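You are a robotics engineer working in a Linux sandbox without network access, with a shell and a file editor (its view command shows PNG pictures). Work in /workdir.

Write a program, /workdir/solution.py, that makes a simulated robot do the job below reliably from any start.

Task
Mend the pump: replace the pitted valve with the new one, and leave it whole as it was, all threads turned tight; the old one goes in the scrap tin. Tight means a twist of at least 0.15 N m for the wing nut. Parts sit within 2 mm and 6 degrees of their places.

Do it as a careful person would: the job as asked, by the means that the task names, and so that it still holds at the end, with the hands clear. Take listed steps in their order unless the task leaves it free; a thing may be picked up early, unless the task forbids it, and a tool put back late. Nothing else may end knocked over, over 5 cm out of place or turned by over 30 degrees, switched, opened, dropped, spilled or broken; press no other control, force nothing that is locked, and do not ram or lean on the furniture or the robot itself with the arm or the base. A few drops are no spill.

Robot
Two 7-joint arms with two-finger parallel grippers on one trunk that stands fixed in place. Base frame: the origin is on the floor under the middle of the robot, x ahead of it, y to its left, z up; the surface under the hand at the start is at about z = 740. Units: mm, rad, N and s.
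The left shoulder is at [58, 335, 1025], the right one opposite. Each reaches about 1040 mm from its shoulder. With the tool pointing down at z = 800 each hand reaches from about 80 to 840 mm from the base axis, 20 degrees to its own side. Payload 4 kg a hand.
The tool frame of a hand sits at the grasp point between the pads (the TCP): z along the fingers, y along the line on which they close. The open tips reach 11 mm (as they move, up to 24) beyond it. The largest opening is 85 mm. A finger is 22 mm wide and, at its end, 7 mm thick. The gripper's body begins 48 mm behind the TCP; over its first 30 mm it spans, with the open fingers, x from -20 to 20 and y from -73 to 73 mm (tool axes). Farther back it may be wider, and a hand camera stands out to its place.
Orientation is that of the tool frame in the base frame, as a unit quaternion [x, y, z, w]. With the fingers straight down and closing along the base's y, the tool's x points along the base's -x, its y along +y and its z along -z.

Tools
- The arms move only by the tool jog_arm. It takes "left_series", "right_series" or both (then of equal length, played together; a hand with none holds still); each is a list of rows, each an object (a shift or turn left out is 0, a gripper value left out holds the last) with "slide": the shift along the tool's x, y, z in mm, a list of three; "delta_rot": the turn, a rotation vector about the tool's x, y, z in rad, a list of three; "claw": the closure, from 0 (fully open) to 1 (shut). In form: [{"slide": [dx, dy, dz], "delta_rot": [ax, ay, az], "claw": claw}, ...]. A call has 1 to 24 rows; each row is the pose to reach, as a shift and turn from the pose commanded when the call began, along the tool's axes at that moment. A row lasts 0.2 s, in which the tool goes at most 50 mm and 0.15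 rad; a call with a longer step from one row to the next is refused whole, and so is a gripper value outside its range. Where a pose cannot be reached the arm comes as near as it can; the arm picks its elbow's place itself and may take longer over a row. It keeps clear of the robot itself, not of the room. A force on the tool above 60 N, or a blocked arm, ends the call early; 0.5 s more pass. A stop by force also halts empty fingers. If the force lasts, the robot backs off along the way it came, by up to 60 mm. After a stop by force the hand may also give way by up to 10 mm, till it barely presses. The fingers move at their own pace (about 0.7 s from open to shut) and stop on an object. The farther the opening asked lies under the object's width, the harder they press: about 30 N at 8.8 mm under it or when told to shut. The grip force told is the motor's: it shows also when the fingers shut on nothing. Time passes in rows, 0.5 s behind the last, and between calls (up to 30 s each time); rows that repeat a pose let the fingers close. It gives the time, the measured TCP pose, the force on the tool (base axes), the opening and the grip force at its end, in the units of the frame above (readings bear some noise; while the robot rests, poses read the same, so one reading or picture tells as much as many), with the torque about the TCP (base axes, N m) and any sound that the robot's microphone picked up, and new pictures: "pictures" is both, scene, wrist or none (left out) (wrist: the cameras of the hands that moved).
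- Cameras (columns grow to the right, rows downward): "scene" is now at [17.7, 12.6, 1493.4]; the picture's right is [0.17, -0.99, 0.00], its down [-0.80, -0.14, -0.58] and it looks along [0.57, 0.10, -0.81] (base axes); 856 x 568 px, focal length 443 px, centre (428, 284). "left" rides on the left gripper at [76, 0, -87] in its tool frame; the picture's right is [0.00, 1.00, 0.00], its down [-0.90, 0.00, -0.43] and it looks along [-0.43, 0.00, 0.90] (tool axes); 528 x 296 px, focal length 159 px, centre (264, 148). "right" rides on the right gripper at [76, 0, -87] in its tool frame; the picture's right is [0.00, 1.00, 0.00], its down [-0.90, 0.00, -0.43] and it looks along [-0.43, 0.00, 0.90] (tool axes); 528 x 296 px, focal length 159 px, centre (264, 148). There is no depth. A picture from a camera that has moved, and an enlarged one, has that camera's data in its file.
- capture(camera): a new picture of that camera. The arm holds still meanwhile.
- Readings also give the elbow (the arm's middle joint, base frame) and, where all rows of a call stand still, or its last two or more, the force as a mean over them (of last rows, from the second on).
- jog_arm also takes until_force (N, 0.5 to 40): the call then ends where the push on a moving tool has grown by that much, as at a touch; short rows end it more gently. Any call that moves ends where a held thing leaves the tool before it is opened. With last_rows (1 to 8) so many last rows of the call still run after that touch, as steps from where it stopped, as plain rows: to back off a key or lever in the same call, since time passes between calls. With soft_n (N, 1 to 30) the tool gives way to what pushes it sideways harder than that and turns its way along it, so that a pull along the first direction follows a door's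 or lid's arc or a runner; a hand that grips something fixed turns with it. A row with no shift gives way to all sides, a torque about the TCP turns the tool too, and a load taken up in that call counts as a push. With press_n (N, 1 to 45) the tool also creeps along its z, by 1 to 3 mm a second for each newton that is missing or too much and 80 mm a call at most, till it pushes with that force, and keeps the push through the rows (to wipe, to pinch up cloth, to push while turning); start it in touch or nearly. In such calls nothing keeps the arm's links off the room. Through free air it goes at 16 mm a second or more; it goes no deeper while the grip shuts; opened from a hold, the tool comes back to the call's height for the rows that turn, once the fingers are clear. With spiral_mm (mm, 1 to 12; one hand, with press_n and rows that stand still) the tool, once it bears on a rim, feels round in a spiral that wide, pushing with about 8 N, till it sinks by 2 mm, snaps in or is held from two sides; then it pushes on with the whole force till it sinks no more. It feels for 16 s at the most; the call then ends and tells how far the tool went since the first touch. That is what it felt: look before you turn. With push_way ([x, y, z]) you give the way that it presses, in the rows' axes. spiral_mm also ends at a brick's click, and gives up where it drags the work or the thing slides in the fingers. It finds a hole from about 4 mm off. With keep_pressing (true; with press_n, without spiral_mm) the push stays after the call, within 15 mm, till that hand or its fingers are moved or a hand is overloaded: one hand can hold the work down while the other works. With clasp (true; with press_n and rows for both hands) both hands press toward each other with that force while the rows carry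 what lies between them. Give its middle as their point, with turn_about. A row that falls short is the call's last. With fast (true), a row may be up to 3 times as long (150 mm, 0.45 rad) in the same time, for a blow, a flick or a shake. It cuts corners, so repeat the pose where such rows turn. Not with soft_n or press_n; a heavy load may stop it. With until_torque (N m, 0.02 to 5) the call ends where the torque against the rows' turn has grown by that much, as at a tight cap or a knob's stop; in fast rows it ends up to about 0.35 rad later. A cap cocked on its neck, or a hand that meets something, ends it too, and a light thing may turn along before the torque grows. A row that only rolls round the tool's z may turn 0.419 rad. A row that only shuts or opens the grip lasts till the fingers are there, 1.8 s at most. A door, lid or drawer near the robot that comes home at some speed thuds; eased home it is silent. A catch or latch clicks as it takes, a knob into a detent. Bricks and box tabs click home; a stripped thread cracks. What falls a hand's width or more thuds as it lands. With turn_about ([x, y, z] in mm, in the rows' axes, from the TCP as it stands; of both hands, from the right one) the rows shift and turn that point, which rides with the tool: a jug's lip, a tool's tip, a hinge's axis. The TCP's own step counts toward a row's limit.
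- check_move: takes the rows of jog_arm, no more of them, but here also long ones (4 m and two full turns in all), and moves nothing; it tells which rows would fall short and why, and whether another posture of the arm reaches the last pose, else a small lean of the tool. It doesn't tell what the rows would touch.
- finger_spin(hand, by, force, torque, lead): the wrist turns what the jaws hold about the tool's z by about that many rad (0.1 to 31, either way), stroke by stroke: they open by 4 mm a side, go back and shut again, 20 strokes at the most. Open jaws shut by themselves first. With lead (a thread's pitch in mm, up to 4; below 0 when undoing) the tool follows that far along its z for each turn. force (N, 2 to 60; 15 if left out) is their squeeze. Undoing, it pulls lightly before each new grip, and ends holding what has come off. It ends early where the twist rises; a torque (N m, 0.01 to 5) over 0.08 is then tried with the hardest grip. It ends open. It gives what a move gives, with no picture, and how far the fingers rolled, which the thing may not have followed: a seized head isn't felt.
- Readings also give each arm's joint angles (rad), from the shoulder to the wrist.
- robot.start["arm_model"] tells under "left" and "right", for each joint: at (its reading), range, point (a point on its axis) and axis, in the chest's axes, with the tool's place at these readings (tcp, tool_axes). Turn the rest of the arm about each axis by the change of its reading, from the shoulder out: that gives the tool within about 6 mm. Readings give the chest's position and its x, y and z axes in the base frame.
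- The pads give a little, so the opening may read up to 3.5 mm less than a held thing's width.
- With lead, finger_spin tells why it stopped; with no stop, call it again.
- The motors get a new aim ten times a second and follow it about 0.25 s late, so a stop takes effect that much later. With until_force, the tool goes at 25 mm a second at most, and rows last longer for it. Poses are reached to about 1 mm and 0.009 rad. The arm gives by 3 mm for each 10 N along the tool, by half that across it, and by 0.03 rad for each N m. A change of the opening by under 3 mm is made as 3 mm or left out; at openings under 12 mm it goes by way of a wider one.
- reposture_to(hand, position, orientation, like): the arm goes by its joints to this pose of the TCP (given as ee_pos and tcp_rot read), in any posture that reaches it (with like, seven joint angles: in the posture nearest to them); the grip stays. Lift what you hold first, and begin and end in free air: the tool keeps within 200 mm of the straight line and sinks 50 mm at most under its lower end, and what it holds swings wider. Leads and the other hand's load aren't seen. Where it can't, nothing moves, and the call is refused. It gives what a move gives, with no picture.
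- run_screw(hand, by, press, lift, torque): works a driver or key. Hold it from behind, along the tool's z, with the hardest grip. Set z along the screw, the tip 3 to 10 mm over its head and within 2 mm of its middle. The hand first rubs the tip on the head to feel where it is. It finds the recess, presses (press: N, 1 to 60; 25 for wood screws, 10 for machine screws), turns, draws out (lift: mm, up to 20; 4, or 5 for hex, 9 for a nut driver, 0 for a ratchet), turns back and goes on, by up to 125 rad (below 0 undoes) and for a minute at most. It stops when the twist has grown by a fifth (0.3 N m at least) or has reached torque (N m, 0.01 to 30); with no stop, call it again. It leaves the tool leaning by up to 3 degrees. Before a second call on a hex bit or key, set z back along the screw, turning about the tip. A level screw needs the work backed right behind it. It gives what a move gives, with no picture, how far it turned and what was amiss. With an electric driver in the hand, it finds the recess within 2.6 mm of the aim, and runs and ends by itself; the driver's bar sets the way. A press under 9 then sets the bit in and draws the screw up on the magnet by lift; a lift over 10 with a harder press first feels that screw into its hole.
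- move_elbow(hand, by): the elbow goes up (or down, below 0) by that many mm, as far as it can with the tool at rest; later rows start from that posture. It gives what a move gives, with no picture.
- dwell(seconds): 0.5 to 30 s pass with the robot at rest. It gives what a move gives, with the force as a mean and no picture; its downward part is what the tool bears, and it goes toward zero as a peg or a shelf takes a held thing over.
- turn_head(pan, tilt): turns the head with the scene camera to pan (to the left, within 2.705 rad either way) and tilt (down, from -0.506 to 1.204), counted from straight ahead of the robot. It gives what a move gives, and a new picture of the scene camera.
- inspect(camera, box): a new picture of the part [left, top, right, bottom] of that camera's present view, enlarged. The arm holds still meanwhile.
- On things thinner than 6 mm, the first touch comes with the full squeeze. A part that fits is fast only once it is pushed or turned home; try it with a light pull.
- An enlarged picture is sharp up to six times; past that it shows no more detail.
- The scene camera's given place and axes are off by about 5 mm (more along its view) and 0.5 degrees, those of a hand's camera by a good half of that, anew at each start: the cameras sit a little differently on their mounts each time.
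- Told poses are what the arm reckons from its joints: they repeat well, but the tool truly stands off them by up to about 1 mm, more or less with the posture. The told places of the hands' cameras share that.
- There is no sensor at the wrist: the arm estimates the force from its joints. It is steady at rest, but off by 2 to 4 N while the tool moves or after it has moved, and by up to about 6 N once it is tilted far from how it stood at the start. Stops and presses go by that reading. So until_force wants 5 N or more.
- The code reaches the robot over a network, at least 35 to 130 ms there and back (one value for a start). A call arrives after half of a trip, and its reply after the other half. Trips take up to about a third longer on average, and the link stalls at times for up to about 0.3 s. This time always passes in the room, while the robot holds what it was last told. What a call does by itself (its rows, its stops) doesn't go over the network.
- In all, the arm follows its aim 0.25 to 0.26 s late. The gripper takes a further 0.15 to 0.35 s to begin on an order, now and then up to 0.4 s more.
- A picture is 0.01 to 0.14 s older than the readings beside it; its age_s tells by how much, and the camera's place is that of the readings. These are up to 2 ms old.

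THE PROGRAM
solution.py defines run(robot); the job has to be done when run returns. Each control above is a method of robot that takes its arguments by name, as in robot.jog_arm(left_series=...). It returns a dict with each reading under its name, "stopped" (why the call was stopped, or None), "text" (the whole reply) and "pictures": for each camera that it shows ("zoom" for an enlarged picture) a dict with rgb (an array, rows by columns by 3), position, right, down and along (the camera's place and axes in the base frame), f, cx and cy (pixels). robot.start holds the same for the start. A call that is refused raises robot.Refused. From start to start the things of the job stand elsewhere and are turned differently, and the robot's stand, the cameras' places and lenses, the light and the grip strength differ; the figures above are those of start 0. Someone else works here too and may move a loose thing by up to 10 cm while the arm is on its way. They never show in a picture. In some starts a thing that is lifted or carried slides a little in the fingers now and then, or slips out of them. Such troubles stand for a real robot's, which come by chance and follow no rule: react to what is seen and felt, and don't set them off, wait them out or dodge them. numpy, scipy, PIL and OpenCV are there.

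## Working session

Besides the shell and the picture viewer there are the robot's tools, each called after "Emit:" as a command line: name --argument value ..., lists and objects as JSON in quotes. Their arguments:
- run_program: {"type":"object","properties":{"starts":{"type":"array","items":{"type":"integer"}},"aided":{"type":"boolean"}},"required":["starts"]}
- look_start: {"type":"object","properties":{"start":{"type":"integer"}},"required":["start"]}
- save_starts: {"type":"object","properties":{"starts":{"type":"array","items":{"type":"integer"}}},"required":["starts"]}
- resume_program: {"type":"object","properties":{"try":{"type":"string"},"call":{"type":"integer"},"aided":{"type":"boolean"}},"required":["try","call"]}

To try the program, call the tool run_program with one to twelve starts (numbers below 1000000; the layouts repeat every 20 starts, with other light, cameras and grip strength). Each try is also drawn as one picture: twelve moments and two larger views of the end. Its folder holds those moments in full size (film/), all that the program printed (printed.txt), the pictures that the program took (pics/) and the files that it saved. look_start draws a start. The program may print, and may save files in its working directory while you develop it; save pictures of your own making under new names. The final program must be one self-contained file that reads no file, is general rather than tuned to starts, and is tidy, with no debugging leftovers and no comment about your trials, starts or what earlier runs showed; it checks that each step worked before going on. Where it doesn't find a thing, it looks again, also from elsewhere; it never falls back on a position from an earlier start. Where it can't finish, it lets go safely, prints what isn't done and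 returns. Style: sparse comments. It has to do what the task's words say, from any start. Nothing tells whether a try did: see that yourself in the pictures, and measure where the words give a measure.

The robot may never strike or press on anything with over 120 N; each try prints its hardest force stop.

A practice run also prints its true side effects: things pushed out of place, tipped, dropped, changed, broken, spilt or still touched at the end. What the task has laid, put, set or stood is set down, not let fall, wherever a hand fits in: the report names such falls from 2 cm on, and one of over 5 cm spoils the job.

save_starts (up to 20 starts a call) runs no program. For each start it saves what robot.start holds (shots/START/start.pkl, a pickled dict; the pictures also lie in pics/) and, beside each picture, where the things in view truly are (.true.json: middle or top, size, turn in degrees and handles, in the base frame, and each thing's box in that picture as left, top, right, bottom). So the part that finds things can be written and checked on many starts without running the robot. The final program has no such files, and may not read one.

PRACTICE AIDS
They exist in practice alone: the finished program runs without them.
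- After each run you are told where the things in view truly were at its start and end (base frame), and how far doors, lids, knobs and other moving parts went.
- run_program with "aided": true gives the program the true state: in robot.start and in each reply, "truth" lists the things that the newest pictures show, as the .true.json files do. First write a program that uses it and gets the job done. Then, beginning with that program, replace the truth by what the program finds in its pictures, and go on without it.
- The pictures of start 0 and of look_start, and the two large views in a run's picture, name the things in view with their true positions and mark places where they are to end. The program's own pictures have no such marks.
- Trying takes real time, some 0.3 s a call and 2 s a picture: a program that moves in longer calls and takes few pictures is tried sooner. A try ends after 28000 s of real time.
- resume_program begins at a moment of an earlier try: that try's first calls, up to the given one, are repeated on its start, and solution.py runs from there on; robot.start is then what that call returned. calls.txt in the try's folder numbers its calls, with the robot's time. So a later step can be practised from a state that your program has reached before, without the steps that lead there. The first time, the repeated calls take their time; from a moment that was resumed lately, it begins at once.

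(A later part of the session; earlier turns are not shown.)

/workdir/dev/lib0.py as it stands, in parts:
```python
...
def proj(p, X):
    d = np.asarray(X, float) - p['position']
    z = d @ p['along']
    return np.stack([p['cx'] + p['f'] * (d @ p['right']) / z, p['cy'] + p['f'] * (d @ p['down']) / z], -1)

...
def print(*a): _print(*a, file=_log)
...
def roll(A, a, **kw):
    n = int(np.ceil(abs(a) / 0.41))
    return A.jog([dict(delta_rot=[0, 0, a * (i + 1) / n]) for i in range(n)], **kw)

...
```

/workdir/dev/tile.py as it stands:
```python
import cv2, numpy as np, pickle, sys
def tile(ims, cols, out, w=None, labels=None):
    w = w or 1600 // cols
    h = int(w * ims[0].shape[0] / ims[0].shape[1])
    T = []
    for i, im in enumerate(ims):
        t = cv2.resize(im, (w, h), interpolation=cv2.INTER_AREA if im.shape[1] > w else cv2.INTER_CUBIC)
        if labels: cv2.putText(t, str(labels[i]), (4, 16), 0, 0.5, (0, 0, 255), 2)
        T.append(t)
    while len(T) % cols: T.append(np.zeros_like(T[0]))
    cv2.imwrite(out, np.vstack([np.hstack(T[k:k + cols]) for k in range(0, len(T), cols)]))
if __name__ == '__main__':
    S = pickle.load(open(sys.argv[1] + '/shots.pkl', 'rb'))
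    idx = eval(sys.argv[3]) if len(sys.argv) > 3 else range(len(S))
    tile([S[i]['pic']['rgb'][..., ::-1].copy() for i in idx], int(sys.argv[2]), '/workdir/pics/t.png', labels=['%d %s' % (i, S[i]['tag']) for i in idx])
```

Emit:
resume_program --try "014_start1" --call 411 --aided true

```text
start 1: the program ran to its end; ended at 716 s after 45 calls; force stops 0; side effects: pump nut1 is still touched; picture: runs/015_start1/film.png
truly, at the start (base frame, mm): new valve middle [565.0, 121.0, 773.0], turned 31.0 degrees; air vessel middle [515.0, 0.0, 838.0], turned -90.0 degrees; clamp bar middle [515.0, 0.0, 864.0], turned -90.0 degrees; wing nut middle [515.0, 40.0, 879.0], turned -90.0 degrees; wing nut middle [515.0, -40.0, 879.0], turned -90.0 degrees; pump tin top [580.0, -175.0, 759.0], turned -90.0 degrees; scrap tin middle [580.0, -175.0, 766.0], turned -90.0 degrees; feed pump middle [545.0, 0.0, 817.0], turned -90.0 degrees; pump kit board middle [510.0, 0.0, 758.0], turned -90.0 degrees; safety valve middle [455.0, 315.0, 769.0], turned -90.0 degrees; grease cup middle [375.0, 315.0, 758.0], turned -90.0 degrees; engine lamp middle [453.0, 385.0, 773.0], turned -90.0 degrees
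truly, at the end (base frame, mm): air vessel middle [515.0, 0.0, 838.0], turned -93.0 degrees; clamp bar middle [515.0, 0.0, 864.0], turned -90.0 degrees; wing nut middle [430.0, 130.0, 765.0], turned 157.0 degrees; wing nut middle [515.0, -40.0, 879.0], turned 114.0 degrees; pitted valve middle [582.0, -175.0, 777.0], turned -180.0 degrees; pump tin top [580.0, -175.0, 759.0], turned -90.0 degrees; feed pump middle [545.0, 0.0, 817.0], turned -90.0 degrees; pump kit board middle [510.0, 0.0, 758.0], turned -90.0 degrees; scrap tin middle [580.0, -175.0, 766.0], turned -90.0 degrees; leaflet middle [846.0, -41.0, 873.0], turned -91.0 degrees; wooden tray middle [470.0, -420.0, 754.0], turned -90.0 degrees; safety valve middle [455.0, 315.0, 769.0], turned -90.0 degrees; grease cup middle [375.0, 315.0, 758.0], turned -90.0 degrees; duster middle [723.0, -410.0, 753.0], its own corners [[613.0, -308.0, 745.0], [623.0, -522.0, 741.0], [830.0, -538.0, 741.0], [834.0, -285.0, 741.0]], 37% lying open
```

```bash
cd /workdir; d=$(ls -d runs/* | tail -1); echo $d; cut -c1-150 $d/log.txt; tail -1 $d/calls.txt
```

```text
runs/015_start1
grip yaw -1.347 Mz 0.24 w 15.9 [157.0, 131.0, -90.0] None []
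back -1.337 0.12
back -1.323 -0.21
back -1.300 -0.29
back -1.277 -0.23
back -1.264 -0.21
back -1.240 -0.16
back -1.218 -0.29
back -1.198 -0.22
undone yaw -1.198 Mz -0.22 w 15.9 [157.0, 131.0, -90.0] None []
undone yaw -0.698 Mz -0.13 w 15.6 [157.0, 132.0, -90.0] None []
tq 0.25 yaw -0.711 Mz -0.17 w 15.6 [157.0, 132.0, -90.0] stopped in row 2 (left hand): the torque grew by the amount asked; the commanded pose is now 
tq 0.40 yaw -1.211 Mz -0.18 w 15.9 [157.0, 132.0, -90.0] stopped in row 13 (left hand): the torque grew by the amount asked; the commanded pose is now
tq 0.55 yaw -1.353 Mz -0.05 w 15.9 [157.0, 130.0, -90.0] stopped in row 5 (left hand): the torque grew by the amount asked; the commanded pose is now 
tq 0.70 yaw -1.402 Mz -0.12 w 15.9 [157.0, 127.0, -90.0] stopped in row 3 (left hand): the torque grew by the amount asked; the commanded pose is now 
on -1.412 0.48
on -1.442 0.48
on -1.472 0.57
on -1.499 0.52
on -1.526 0.7
on -1.551 0.69
on -1.588 0.67
on -1.616 0.8
on -1.644 0.92
on -1.673 0.8
on yaw -1.673 Mz 0.8 w 16.5 [157.0, 114.0, -90.0] None []
back -1.670 0.31
back -1.657 0.14
back -1.639 -0.15
back -1.625 -0.21
back -1.605 -0.27
back -1.582 -0.21
back -1.568 -0.27
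back -1.545 -0.29
back -1.523 -0.26
back -1.506 -0.32
back -1.487 -0.26
back -1.463 -0.3
undone yaw -1.463 Mz -0.3 w 15.9 [157.0, 114.0, -90.0] None []
456 715.6 s capture
```

```bash
cd /workdir
cat > dev/p0_head.py <<'EOF'
"""Mend the feed pump: take it apart, swap the pitted valve for the new one and rebuild it."""
import cv2
import numpy as np
from scipy.spatial.transform import Rotation

PI = np.pi
UP = np.array([0.0, 0.0, 1.0])


# ---------------------------------------------------------------- poses (4 x 4, mm)

def pose(at=(0, 0, 0), turn=(0, 0, 0)):
    M = np.eye(4)
    M[:3, :3] = Rotation.from_rotvec(np.array(turn, float)).as_matrix()
    M[:3, 3] = at
    return M


def shift(x=0.0, y=0.0, z=0.0):
    return pose((x, y, z))


def spin(angle):
    return pose(turn=(0, 0, angle))


def pitch(angle):
    return pose(turn=(0, angle, 0))


def inv(M):
    return np.linalg.inv(M)


def apply(M, points):
    return np.asarray(points, float) @ M[:3, :3].T + M[:3, 3]


def rotvec(M):
    return Rotation.from_matrix(M[:3, :3]).as_rotvec()


def unit(v):
    return v / (np.linalg.norm(v, axis=-1, keepdims=True) + 1e-9)


def wrap(angle, period=2 * PI):
    return (angle + period / 2) % period - period / 2


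def heading(v):
    return np.arctan2(v[1], v[0])


def tilt(M):
    return np.arccos(np.clip(M[2, 2], -1, 1))


def gap(a, b):
    return float(np.linalg.norm(np.asarray(a)[:2] - np.asarray(b)[:2]))


EOF
cat > dev/p1_shapes.py <<'EOF'
# ---------------------------------------------------------------- shapes

def segment(a, b, step):
    a, b = np.array(a, float), np.array(b, float)
    n = max(1, int(round(np.linalg.norm(b - a) / step)))
    return np.hstack([a + np.outer((np.arange(n) + 0.5) / n, b - a), np.tile(unit(b - a), (n, 1))])


def circle(r, z, step, x=0.0):
    a = np.linspace(0, 2 * PI, max(12, int(2 * PI * r / step)), endpoint=False)
    c, s = np.cos(a), np.sin(a)
    return np.column_stack([x + r * c, r * s, z + 0 * a, -s, c, 0 * a])


class Lathe:
    """Solid of revolution, from (radius, height) profiles of its outside and its hollow."""

    def __init__(self, outer, hollow=None, rings=None):
        self.outer = np.array(outer, float)
        self.hollow = np.array(hollow, float) if hollow else None
        self.rings = list(outer) + list(hollow or []) if rings is None else rings
        r, z = self.outer[:, 0].max(), self.outer[:, 1]
        self.low, self.high = np.array([-r, -r, z[0]]), np.array([r, r, z[-1]])

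    def edges(self, eye, step):
        out = [circle(r, z, step) for r, z in self.rings]
        for (r0, z0), (r1, z1) in zip(self.outer, self.outer[1:]):
            if z1 - z0 > 1.2:
                c = (r0 + (r1 - r0) / (z1 - z0) * (eye[2] - z0)) / max(np.hypot(*eye[:2]), 1e-6)
                for a in heading(eye) + np.array([-1, 1]) * np.arccos(c) if abs(c) < 1 else ():
                    u = np.array([np.cos(a), np.sin(a)])
                    out.append(segment((*r0 * u, z0), (*r1 * u, z1), step))
        return np.vstack(out) if out else np.zeros((0, 6))

    def holds(self, P, grow):
        r = np.hypot(P[:, 0], P[:, 1])
        solid = r < np.interp(P[:, 2], self.outer[:, 1], self.outer[:, 0]) + grow
        if self.hollow is not None:
            solid &= r > np.interp(P[:, 2], self.hollow[:, 1], self.hollow[:, 0], left=-9) - grow
        return solid


class Dome:
    """Upper half of a spheroid."""

    def __init__(self, r, height):
        self.size = np.array([r, r, height])
        self.low, self.high = np.array([-r, -r, 0]), self.size

    def edges(self, eye, step):
        e = eye / self.size
        d = np.linalg.norm(e)
        u = unit(np.cross(e, [0.01, 0.02, 1]))
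        axes = np.array([u, np.cross(e / d, u), e / d])
        ring = circle(np.sqrt(1 - d ** -2), 1 / d, step / self.size[0])
        P, T = ring[:, :3] @ axes * self.size, unit(ring[:, 3:] @ axes * self.size)
        return np.hstack([P, T])[P[:, 2] > 0]

    def holds(self, P, grow):
        return np.linalg.norm(P / (self.size + grow), axis=1) < 1


class Prism:
    """Convex polygon (counter-clockwise) drawn out along z, with round holes along its x axis."""

    def __init__(self, corners, z0, z1, holes=(), upright_edges=True):
        self.corners = np.array(corners, float)
        self.next = np.roll(self.corners, -1, axis=0)
        self.holes, self.upright_edges = holes, upright_edges
        self.normals = unit((self.next - self.corners) @ [[0, -1], [1, 0]])
        self.reach = (self.normals * self.corners).sum(1)
        self.low, self.high = np.append(self.corners.min(0), z0), np.append(self.corners.max(0), z1)

    def edges(self, eye, step):
        levels = self.low[2], self.high[2]
        out = [segment((*a, z), (*b, z), step) for a, b in zip(self.corners, self.next) for z in levels]
        if self.upright_edges:
            out += [segment((*a, levels[0]), (*a, levels[1]), step) for a in self.corners]
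        out += [circle(r, z, step, x) for x, r in self.holes for z in levels]
        return np.vstack(out)

    def holds(self, P, grow):
        solid = (P[:, :2] @ self.normals.T < self.reach + grow).all(1)
        for x, r in self.holes:
            solid &= np.hypot(P[:, 0] - x, P[:, 1]) > r - grow
        return solid


def box(x0, x1, y0, y1, z0, z1):
    return Prism([(x0, y0), (x1, y0), (x1, y1), (x0, y1)], z0, z1)


def rounded(x, y, r):
    return [(sx * (x - r) + r * np.cos(a), sy * (y - r) + r * np.sin(a))
            for k, (sx, sy) in enumerate([(1, 1), (-1, 1), (-1, -1), (1, -1)])
            for a in np.linspace(k * PI / 2, (k + 1) * PI / 2, 4)]


def placed(body, M):
    """A body is a list of (shape, pose)."""
    return [(shape, M @ L) for shape, L in body]


def hidden(points, eye, body, grow):
    """Which points the body hides from the eye."""
    out = np.zeros(len(points), bool)
    for shape, M in body:
        P, E = apply(inv(M), points), apply(inv(M), eye)
        ray = unit(E - P) + 1e-9
        t0, t1 = (shape.low - grow - P) / ray, (shape.high + grow - P) / ray
        enter = np.maximum(np.minimum(t0, t1).max(1), 0.3)
        leave = np.minimum(np.maximum(t0, t1).min(1), np.linalg.norm(E - P, axis=1))
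        k = np.flatnonzero((enter < leave) & ~out)
        if len(k):
            t = enter[k, None] + (leave - enter)[k, None] * np.linspace(0.01, 0.99, 16) ** 1.5
            Q = P[k, None] + t[..., None] * ray[k, None]
            out[k] = shape.holds(Q.reshape(-1, 3), grow).reshape(len(k), -1).any(1)
    return out


EOF
cat > dev/p2_vision.py <<'EOF'
# ---------------------------------------------------------------- fitting shapes to pictures

class Shot:
    """A picture with its camera, and the bodies known to stand in the way."""

    def __init__(self, picture, mount=np.eye(4), screens=()):
        self.rgb = np.ascontiguousarray(picture['rgb'])
        self.f, self.centre = picture['f'], np.array([picture['cx'], picture['cy']]) - 0.5
        told = np.eye(4)
        axes = np.column_stack([picture[k] for k in ('right', 'down', 'along')])
        told[:3, :3], told[:3, 3] = Rotation.from_matrix(axes).as_matrix(), picture['position']
        self.told, self.camera, self.screens = told, told @ mount, list(screens)
        self.size = np.array(self.rgb.shape[1::-1])
        self.lab = cv2.cvtColor(self.rgb.astype(np.float32) / 255, cv2.COLOR_RGB2Lab)
        self.fields = {}

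    @property
    def eye(self):
        return self.camera[:3, 3]

    def project(self, points):
        P = apply(inv(self.camera), points)
        return self.centre + self.f * P[..., :2] / np.maximum(P[..., 2:], 1)

    def on_level(self, pixels, z):
        xy = (np.asarray(pixels, float) - self.centre) / self.f
        ray = np.concatenate([xy, np.ones_like(xy[..., :1])], -1) @ self.camera[:3, :3].T
        return self.eye + ray * (z - self.eye[2]) / ray[..., 2:]

    def scale(self, point):
        """Pixels for each mm at this point."""
        return self.f / max(apply(inv(self.camera), point)[2], 1)

    def tensor(self, blur):
        """Colour gradient as (doubled-angle vector, energy)."""
        if blur not in self.fields:
            lab = cv2.GaussianBlur(self.lab, (0, 0), blur)
            gx, gy = (cv2.Sobel(lab, cv2.CV_32F, *d, scale=blur / 8) for d in ((1, 0), (0, 1)))
            xx, yy, xy = (gx * gx).sum(2), (gy * gy).sum(2), (gx * gy).sum(2)
            self.fields[blur] = np.dstack([xx - yy, 2 * xy, xx + yy])
        return self.fields[blur]

    def outline(self, body, M, others=(), spacing=5.0):
        """Visible edge points of the body at M: in space, in the picture, and their normals there."""
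        body = placed(body, M)
        step = spacing / self.scale(M[:3, 3])
        found = [(shape.edges(apply(inv(L), self.eye), step), L) for shape, L in body]
        P = np.vstack([apply(L, e[:, :3]) for e, L in found])
        T = np.vstack([e[:, 3:] @ L[:3, :3].T for e, L in found])
        uv = self.project(P)
        along = self.project(P + 0.1 * T) - uv
        keep = (uv > 3).all(1) & (uv < self.size - 4).all(1)
        keep &= np.linalg.norm(along, axis=1) > 0.03 * self.scale(M[:3, 3])
        keep[keep] = ~hidden(P[keep], self.eye, body, -0.15)
        keep[keep] = ~hidden(P[keep], self.eye, self.screens + list(others), 0.8)
        return P[keep], uv[keep], unit(along[keep]) @ [[0, 1], [-1, 0]]

    def edges_near(self, uv, normals, span):
        """For each point, the offset along its normal to the likeliest edge, and that edge's clarity."""
        offsets = np.arange(-span - 1, span + 1.01, 0.5)
        at = (uv[:, None] + offsets[:, None] * normals[:, None]).astype(np.float32)
        t = cv2.remap(self.tensor(1.0), at[..., 0], at[..., 1], cv2.INTER_LINEAR)
        across = (t[..., :2] * doubled(normals)[:, None]).sum(2)
        height = np.sqrt(np.maximum(across + t[..., 2], 0) / 2)
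        peak = (height[:, 1:-1] >= height[:, :-2]) & (height[:, 1:-1] > height[:, 2:])
        clarity = (across / (t[..., 2] + FAINT ** 2))[:, 1:-1]
        merit = peak * np.maximum(clarity, 0) * height[:, 1:-1] ** 0.3 * np.exp(-(offsets[1:-1] / span) ** 2)
        rows, k = np.arange(len(uv)), merit.argmax(1)
        a, b, c = (height[rows, k + i] for i in range(3))
        fine = np.clip(0.25 * (a - c) / np.minimum(a - 2 * b + c, -1e-6), -0.25, 0.25)
        return offsets[k + 1] + fine, np.maximum(clarity[rows, k], 0) * (merit[rows, k] > 0)


FAINT = 0.9


def doubled(normals):
    return np.column_stack([normals[:, 0] ** 2 - normals[:, 1] ** 2, 2 * normals[:, 0] * normals[:, 1]])


def agreement(body, M, shots, others=()):
    """Share of the body's visible edges that the pictures bear out."""
    marks = []
    for shot in shots:
        _, uv, normals = shot.outline(body, M, others)
        if len(uv):
            offset, clarity = shot.edges_near(uv, normals, 2.5)
            marks.append(clarity * np.exp(-(offset / 2) ** 2))
    return float(np.concatenate(marks).mean()) if sum(map(len, marks)) > 15 else 0.0


def refine(body, M, shots, frame, slack, others=(), spans=(8, 5, 3, 2)):
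    """Draws the body onto the pictures' edges. slack: its play along and about the frame's axes."""
    slack, x, back = np.maximum(np.array(slack, float), 1e-5), np.zeros(6), inv(frame)

    def moved(x):
        return frame @ pose(x[:3], x[3:]) @ back

    for span in spans:
        pairs = []
        for shot in shots:
            P, uv, normals = shot.outline(body, moved(x) @ M, others)
            if len(P):
                offset, clarity = shot.edges_near(uv, normals, span)
                pairs.append((shot, apply(inv(moved(x)), P), normals, (uv * normals).sum(1) + offset, clarity))
        if not pairs:
            break

        def misfit(x):
            return np.concatenate([(s.project(apply(moved(x), P)) * n).sum(1) - goal for s, P, n, goal, _ in pairs])

        clarity, e = np.concatenate([p[4] for p in pairs]), misfit(x)
        J = np.column_stack([(misfit(x + d) - e) / d.sum() for d in np.diag([1e-2] * 3 + [1e-4] * 3)])
        change = np.zeros(6)
        for _ in range(4):
            w = 0.2 * clarity ** 2 / (1 + ((e + J @ change) / (0.4 * span)) ** 2)
            change = -np.linalg.solve(J.T * w @ J + np.diag(slack ** -2), J.T * w @ e + x / slack ** 2)
        x = x + change
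    return moved(x) @ M


def search(body, guesses, shot, radius, others=(), keep=3):
    """Slides each guessed pose over its level by up to radius; gives the best matches."""
    scale = shot.scale(guesses[0][:3, 3])
    cell = max(1, int(round(0.6 * scale)))
    t = shot.tensor(max(1.0, 0.6 * cell))
    field = cv2.resize(t[..., :2] / (t[..., 2:] + (1.5 * FAINT) ** 2), None, fx=1 / cell, fy=1 / cell,
                       interpolation=cv2.INTER_AREA)
    n = int(radius * scale / cell) + 1
    field = np.pad(cv2.GaussianBlur(field, (0, 0), 0.7), ((n, n + 1), (n, n + 1), (0, 0)))
    windows = np.lib.stride_tricks.sliding_window_view(field, (2 * n + 1, 2 * n + 1), axis=(0, 1))
    found = []
    for M in guesses:
        P, uv, normals = shot.outline(body, M, others, spacing=3.0 * cell)
        if len(P) < 12:
            continue
        u, v = ((uv + 0.5) / cell).astype(int).T
        score = np.einsum('nc,ncij->ij', doubled(normals).astype(np.float32), windows[v, u]) / (len(P) + 10)
        dv, du = np.unravel_index(score.argmax(), score.shape)
        middle = P.mean(0)
        goal = shot.on_level(shot.project(middle) + cell * np.array([du - n, dv - n]), middle[2])
        found.append((score.max(), pose(goal - middle) @ M))
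    return [M for _, M in sorted(found, key=lambda f: -f[0])[:keep]]


EOF
cat > dev/m0.py <<'EOF'
import sys, pickle
sys.path.insert(0, '/workdir/dev')
exec(open('/workdir/dev/p0_head.py').read() + open('/workdir/dev/p1_shapes.py').read() + open('/workdir/dev/p2_vision.py').read())
from tile import tile
np.set_printoptions(suppress=True, precision=3, linewidth=200)
def load(n): 
    import glob
    return pickle.load(open(glob.glob('/workdir/runs/%03d_*' % n)[0] + '/shots.pkl', 'rb'))
def draw(shot, items, k=2, others=()):
    im = cv2.resize(shot.rgb[..., ::-1].copy(), None, fx=k, fy=k, interpolation=cv2.INTER_CUBIC)
    for i, (body, M) in enumerate(items):
        oth = list(others) + sum([placed(b, m) for j, (b, m) in enumerate(items) if j != i], [])
        P, uv, n = shot.outline(body, M, oth, spacing=3)
        for u, v in (uv + 0.5) * k - 0.5:
            cv2.circle(im, (int(round(u * 16)), int(round(v * 16))), 14, [(255, 0, 0), (0, 0, 255), (255, 0, 255), (255, 255, 0)][i % 4], -1, cv2.LINE_AA, 4)
    return im
EOF
python3 - <<'EOF'
exec(open('/workdir/dev/m0.py').read())
S=load(9); A=load(3)
ims=[S[0],S[3],A[15],S[7]]
tile([s['pic']['rgb'][...,::-1].copy() for s in ims],2,'/workdir/pics/t.png',w=900)
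for s in ims: print({k:v for k,v in s['pic'].items() if k!='rgb'}, s['p'], s['w'])
EOF
```

```text
{'position': array([440.8, 119.6, 841.9]), 'right': array([-0.005,  1.   ,  0.005]), 'down': array([ 0.324, -0.003,  0.946]), 'along': array([ 0.946,  0.006, -0.324]), 'f': 955.5, 'cx': 264.0, 'cy': 319.0, 'age_s': 0.032} [555.1 120.5 835.4] 51.3
{'position': array([314.7, 128.8, 851.3]), 'right': array([-0.003,  1.   ,  0.003]), 'down': array([ 0.318, -0.002,  0.948]), 'along': array([ 0.948,  0.004, -0.318]), 'f': 637.0, 'cx': -72.0, 'cy': 288.0, 'age_s': 0.051} [429.6 129.8 845.1] 51.3
{'position': array([439.2,  39.1, 983.2]), 'right': array([0.   , 1.   , 0.001]), 'down': array([ 0.904, -0.001,  0.428]), 'along': array([ 0.428,  0.001, -0.904]), 'f': 955.5, 'cx': 264.0, 'cy': -29.0, 'age_s': 0.039} [514.6  39.8 895.7] 39.9
{'position': array([404.3, 138.7, 937.4]), 'right': array([-0.004,  1.   ,  0.003]), 'down': array([0.902, 0.003, 0.431]), 'along': array([ 0.431,  0.004, -0.902]), 'f': 477.8, 'cx': 267.0, 'cy': 43.0, 'age_s': 0.049} [479.9 139.9 850.3] 85.2
```

View /workdir/pics/t.png

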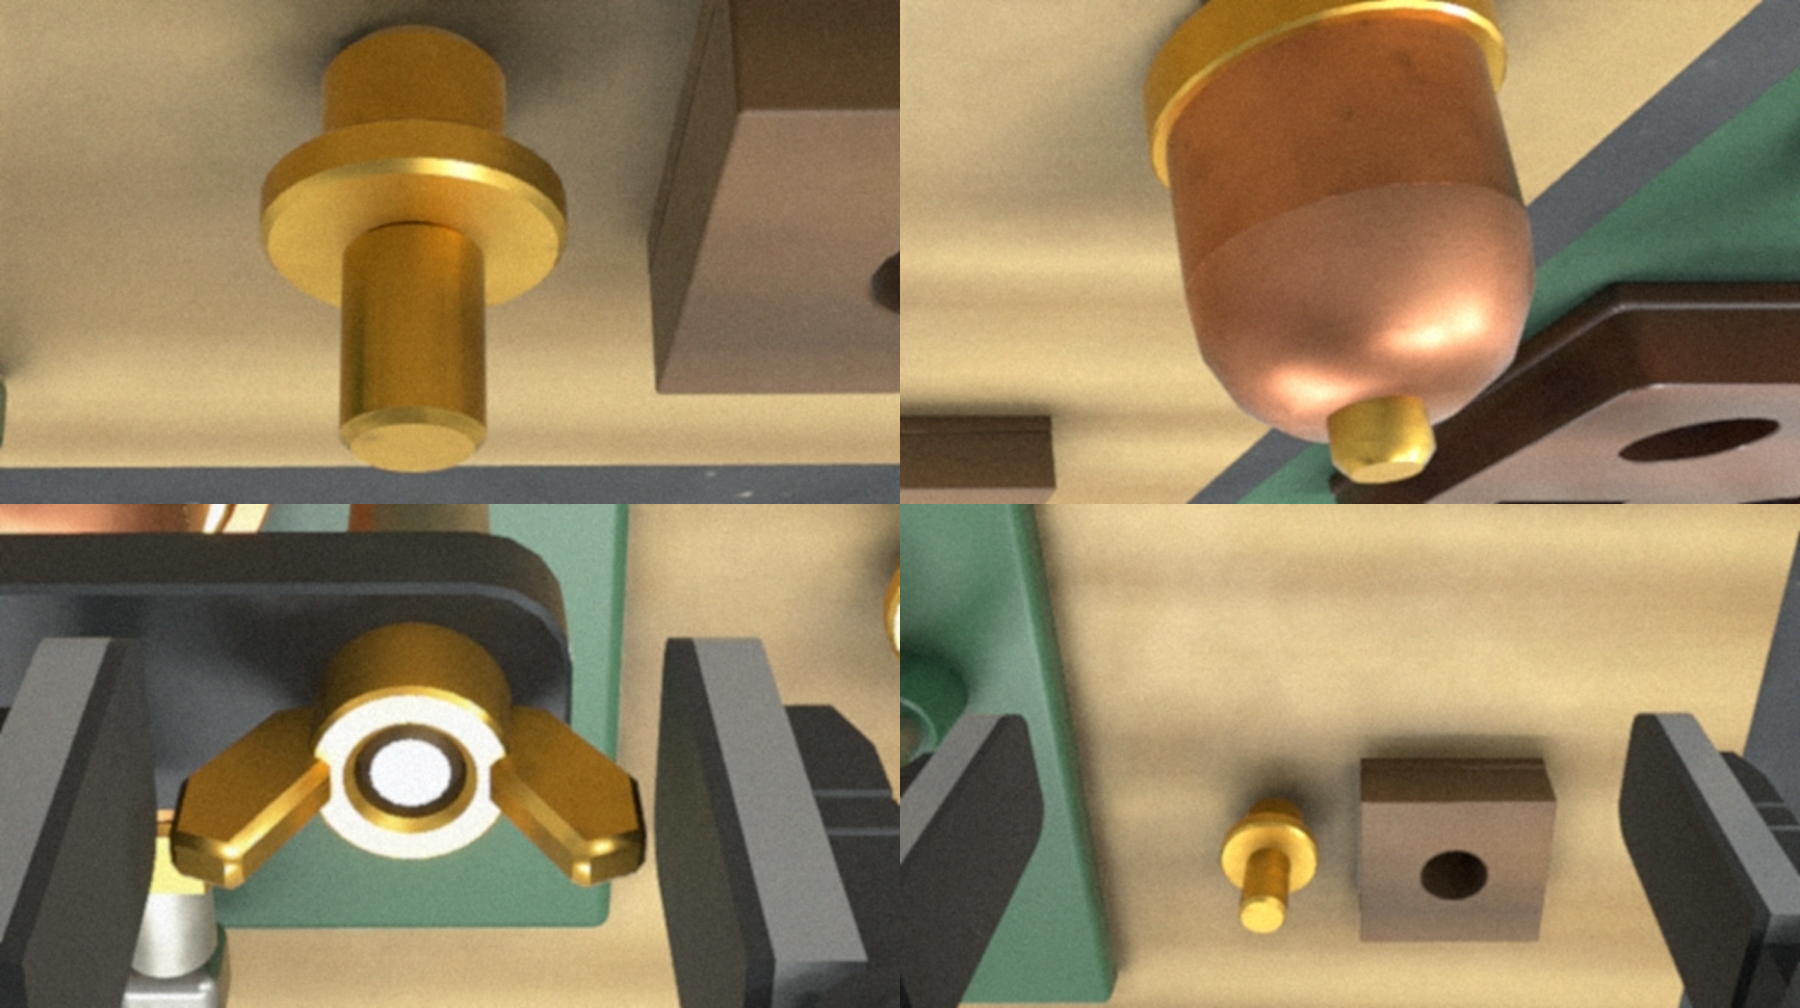

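```bash
cd /workdir; ls; ls dev runs; cat dev/p0_head.py dev/p1_shapes.py
```

```text
dev
pics
runs
shots
solution.py
start0
dev:
e1.py
e2.py
e3.py
e4.py
e5.py
e6.py
e7.py
e8.py
e9.py
lib0.py
m0.py
p0_head.py
p1_shapes.py
p2_vision.py
tile.py

runs:
002_start0
003_start1
005_start1
006_start1
007_start1
008_start1
009_start1
010_start1
011_start1
012_start1
013_start1
014_start1
015_start1
"""Mend the feed pump: take it apart, swap the pitted valve for the new one and rebuild it."""
import cv2
import numpy as np
from scipy.spatial.transform import Rotation

PI = np.pi
UP = np.array([0.0, 0.0, 1.0])


# ---------------------------------------------------------------- poses (4 x 4, mm)

def pose(at=(0, 0, 0), turn=(0, 0, 0)):
    M = np.eye(4)
    M[:3, :3] = Rotation.from_rotvec(np.array(turn, float)).as_matrix()
    M[:3, 3] = at
    return M


def shift(x=0.0, y=0.0, z=0.0):
    return pose((x, y, z))


def spin(angle):
    return pose(turn=(0, 0, angle))


def pitch(angle):
    return pose(turn=(0, angle, 0))


def inv(M):
    return np.linalg.inv(M)


def apply(M, points):
    return np.asarray(points, float) @ M[:3, :3].T + M[:3, 3]


def rotvec(M):
    return Rotation.from_matrix(M[:3, :3]).as_rotvec()


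def unit(v):
    return v / (np.linalg.norm(v, axis=-1, keepdims=True) + 1e-9)


def wrap(angle, period=2 * PI):
    return (angle + period / 2) % period - period / 2


def heading(v):
    return np.arctan2(v[1], v[0])


def tilt(M):
    return np.arccos(np.clip(M[2, 2], -1, 1))


def gap(a, b):
    return float(np.linalg.norm(np.asarray(a)[:2] - np.asarray(b)[:2]))


# ---------------------------------------------------------------- shapes

def segment(a, b, step):
    a, b = np.array(a, float), np.array(b, float)
    n = max(1, int(round(np.linalg.norm(b - a) / step)))
    return np.hstack([a + np.outer((np.arange(n) + 0.5) / n, b - a), np.tile(unit(b - a), (n, 1))])


def circle(r, z, step, x=0.0):
    a = np.linspace(0, 2 * PI, max(12, int(2 * PI * r / step)), endpoint=False)
    c, s = np.cos(a), np.sin(a)
    return np.column_stack([x + r * c, r * s, z + 0 * a, -s, c, 0 * a])


class Lathe:
    """Solid of revolution, from (radius, height) profiles of its outside and its hollow."""

    def __init__(self, outer, hollow=None, rings=None):
        self.outer = np.array(outer, float)
        self.hollow = np.array(hollow, float) if hollow else None
        self.rings = list(outer) + list(hollow or []) if rings is None else rings
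        r, z = self.outer[:, 0].max(), self.outer[:, 1]
        self.low, self.high = np.array([-r, -r, z[0]]), np.array([r, r, z[-1]])

    def edges(self, eye, step):
        out = [circle(r, z, step) for r, z in self.rings]
        for (r0, z0), (r1, z1) in zip(self.outer, self.outer[1:]):
            if z1 - z0 > 1.2:
                c = (r0 + (r1 - r0) / (z1 - z0) * (eye[2] - z0)) / max(np.hypot(*eye[:2]), 1e-6)
                for a in heading(eye) + np.array([-1, 1]) * np.arccos(c) if abs(c) < 1 else ():
                    u = np.array([np.cos(a), np.sin(a)])
                    out.append(segment((*r0 * u, z0), (*r1 * u, z1), step))
        return np.vstack(out) if out else np.zeros((0, 6))

    def holds(self, P, grow):
        solid = r < np.interp(P[:, 2], self.outer[:, 1], self.outer[:, 0]) + grow
        if self.hollow is not None:
            solid &= r > np.interp(P[:, 2], self.hollow[:, 1], self.hollow[:, 0], left=-9) - grow
        return solid


class Dome:
    """Upper half of a spheroid."""

    def __init__(self, r, height):
        self.size = np.array([r, r, height])
        self.low, self.high = np.array([-r, -r, 0]), self.size

    def edges(self, eye, step):
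        e = eye / self.size
        d = np.linalg.norm(e)
        u = unit(np.cross(e, [0.01, 0.02, 1]))
        axes = np.array([u, np.cross(e / d, u), e / d])
        ring = circle(np.sqrt(1 - d ** -2), 1 / d, step / self.size[0])
        P, T = ring[:, :3] @ axes * self.size, unit(ring[:, 3:] @ axes * self.size)
        return np.hstack([P, T])[P[:, 2] > 0]

    def holds(self, P, grow):
        return np.linalg.norm(P / (self.size + grow), axis=1) < 1


class Prism:
    """Convex polygon (counter-clockwise) drawn out along z, with round holes along its x axis."""

    def __init__(self, corners, z0, z1, holes=(), upright_edges=True):
        self.corners = np.array(corners, float)
        self.next = np.roll(self.corners, -1, axis=0)
        self.holes, self.upright_edges = holes, upright_edges
        self.normals = unit((self.next - self.corners) @ [[0, -1], [1, 0]])
        self.reach = (self.normals * self.corners).sum(1)
        self.low, self.high = np.append(self.corners.min(0), z0), np.append(self.corners.max(0), z1)

    def edges(self, eye, step):
        levels = self.low[2], self.high[2]
        out = [segment((*a, z), (*b, z), step) for a, b in zip(self.corners, self.next) for z in levels]
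        if self.upright_edges:
            out += [segment((*a, levels[0]), (*a, levels[1]), step) for a in self.corners]
        out += [circle(r, z, step, x) for x, r in self.holes for z in levels]
        return np.vstack(out)

    def holds(self, P, grow):
        solid = (P[:, :2] @ self.normals.T < self.reach + grow).all(1)
        for x, r in self.holes:
            solid &= np.hypot(P[:, 0] - x, P[:, 1]) > r - grow
        return solid


def box(x0, x1, y0, y1, z0, z1):
    return Prism([(x0, y0), (x1, y0), (x1, y1), (x0, y1)], z0, z1)


def rounded(x, y, r):
    return [(sx * (x - r) + r * np.cos(a), sy * (y - r) + r * np.sin(a))
            for k, (sx, sy) in enumerate([(1, 1), (-1, 1), (-1, -1), (1, -1)])
            for a in np.linspace(k * PI / 2, (k + 1) * PI / 2, 4)]


def placed(body, M):
    """A body is a list of (shape, pose)."""
    return [(shape, M @ L) for shape, L in body]


def hidden(points, eye, body, grow):
    """Which points the body hides from the eye."""
    out = np.zeros(len(points), bool)
    for shape, M in body:
        P, E = apply(inv(M), points), apply(inv(M), eye)
        ray = unit(E - P) + 1e-9
        t0, t1 = (shape.low - grow - P) / ray, (shape.high + grow - P) / ray
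        enter = np.maximum(np.minimum(t0, t1).max(1), 0.3)
        leave = np.minimum(np.maximum(t0, t1).min(1), np.linalg.norm(E - P, axis=1))
        k = np.flatnonzero((enter < leave) & ~out)
        if len(k):
            t = enter[k, None] + (leave - enter)[k, None] * np.linspace(0.01, 0.99, 16) ** 1.5
            Q = P[k, None] + t[..., None] * ray[k, None]
            out[k] = shape.holds(Q.reshape(-1, 3), grow).reshape(len(k), -1).any(1)
    return out
```

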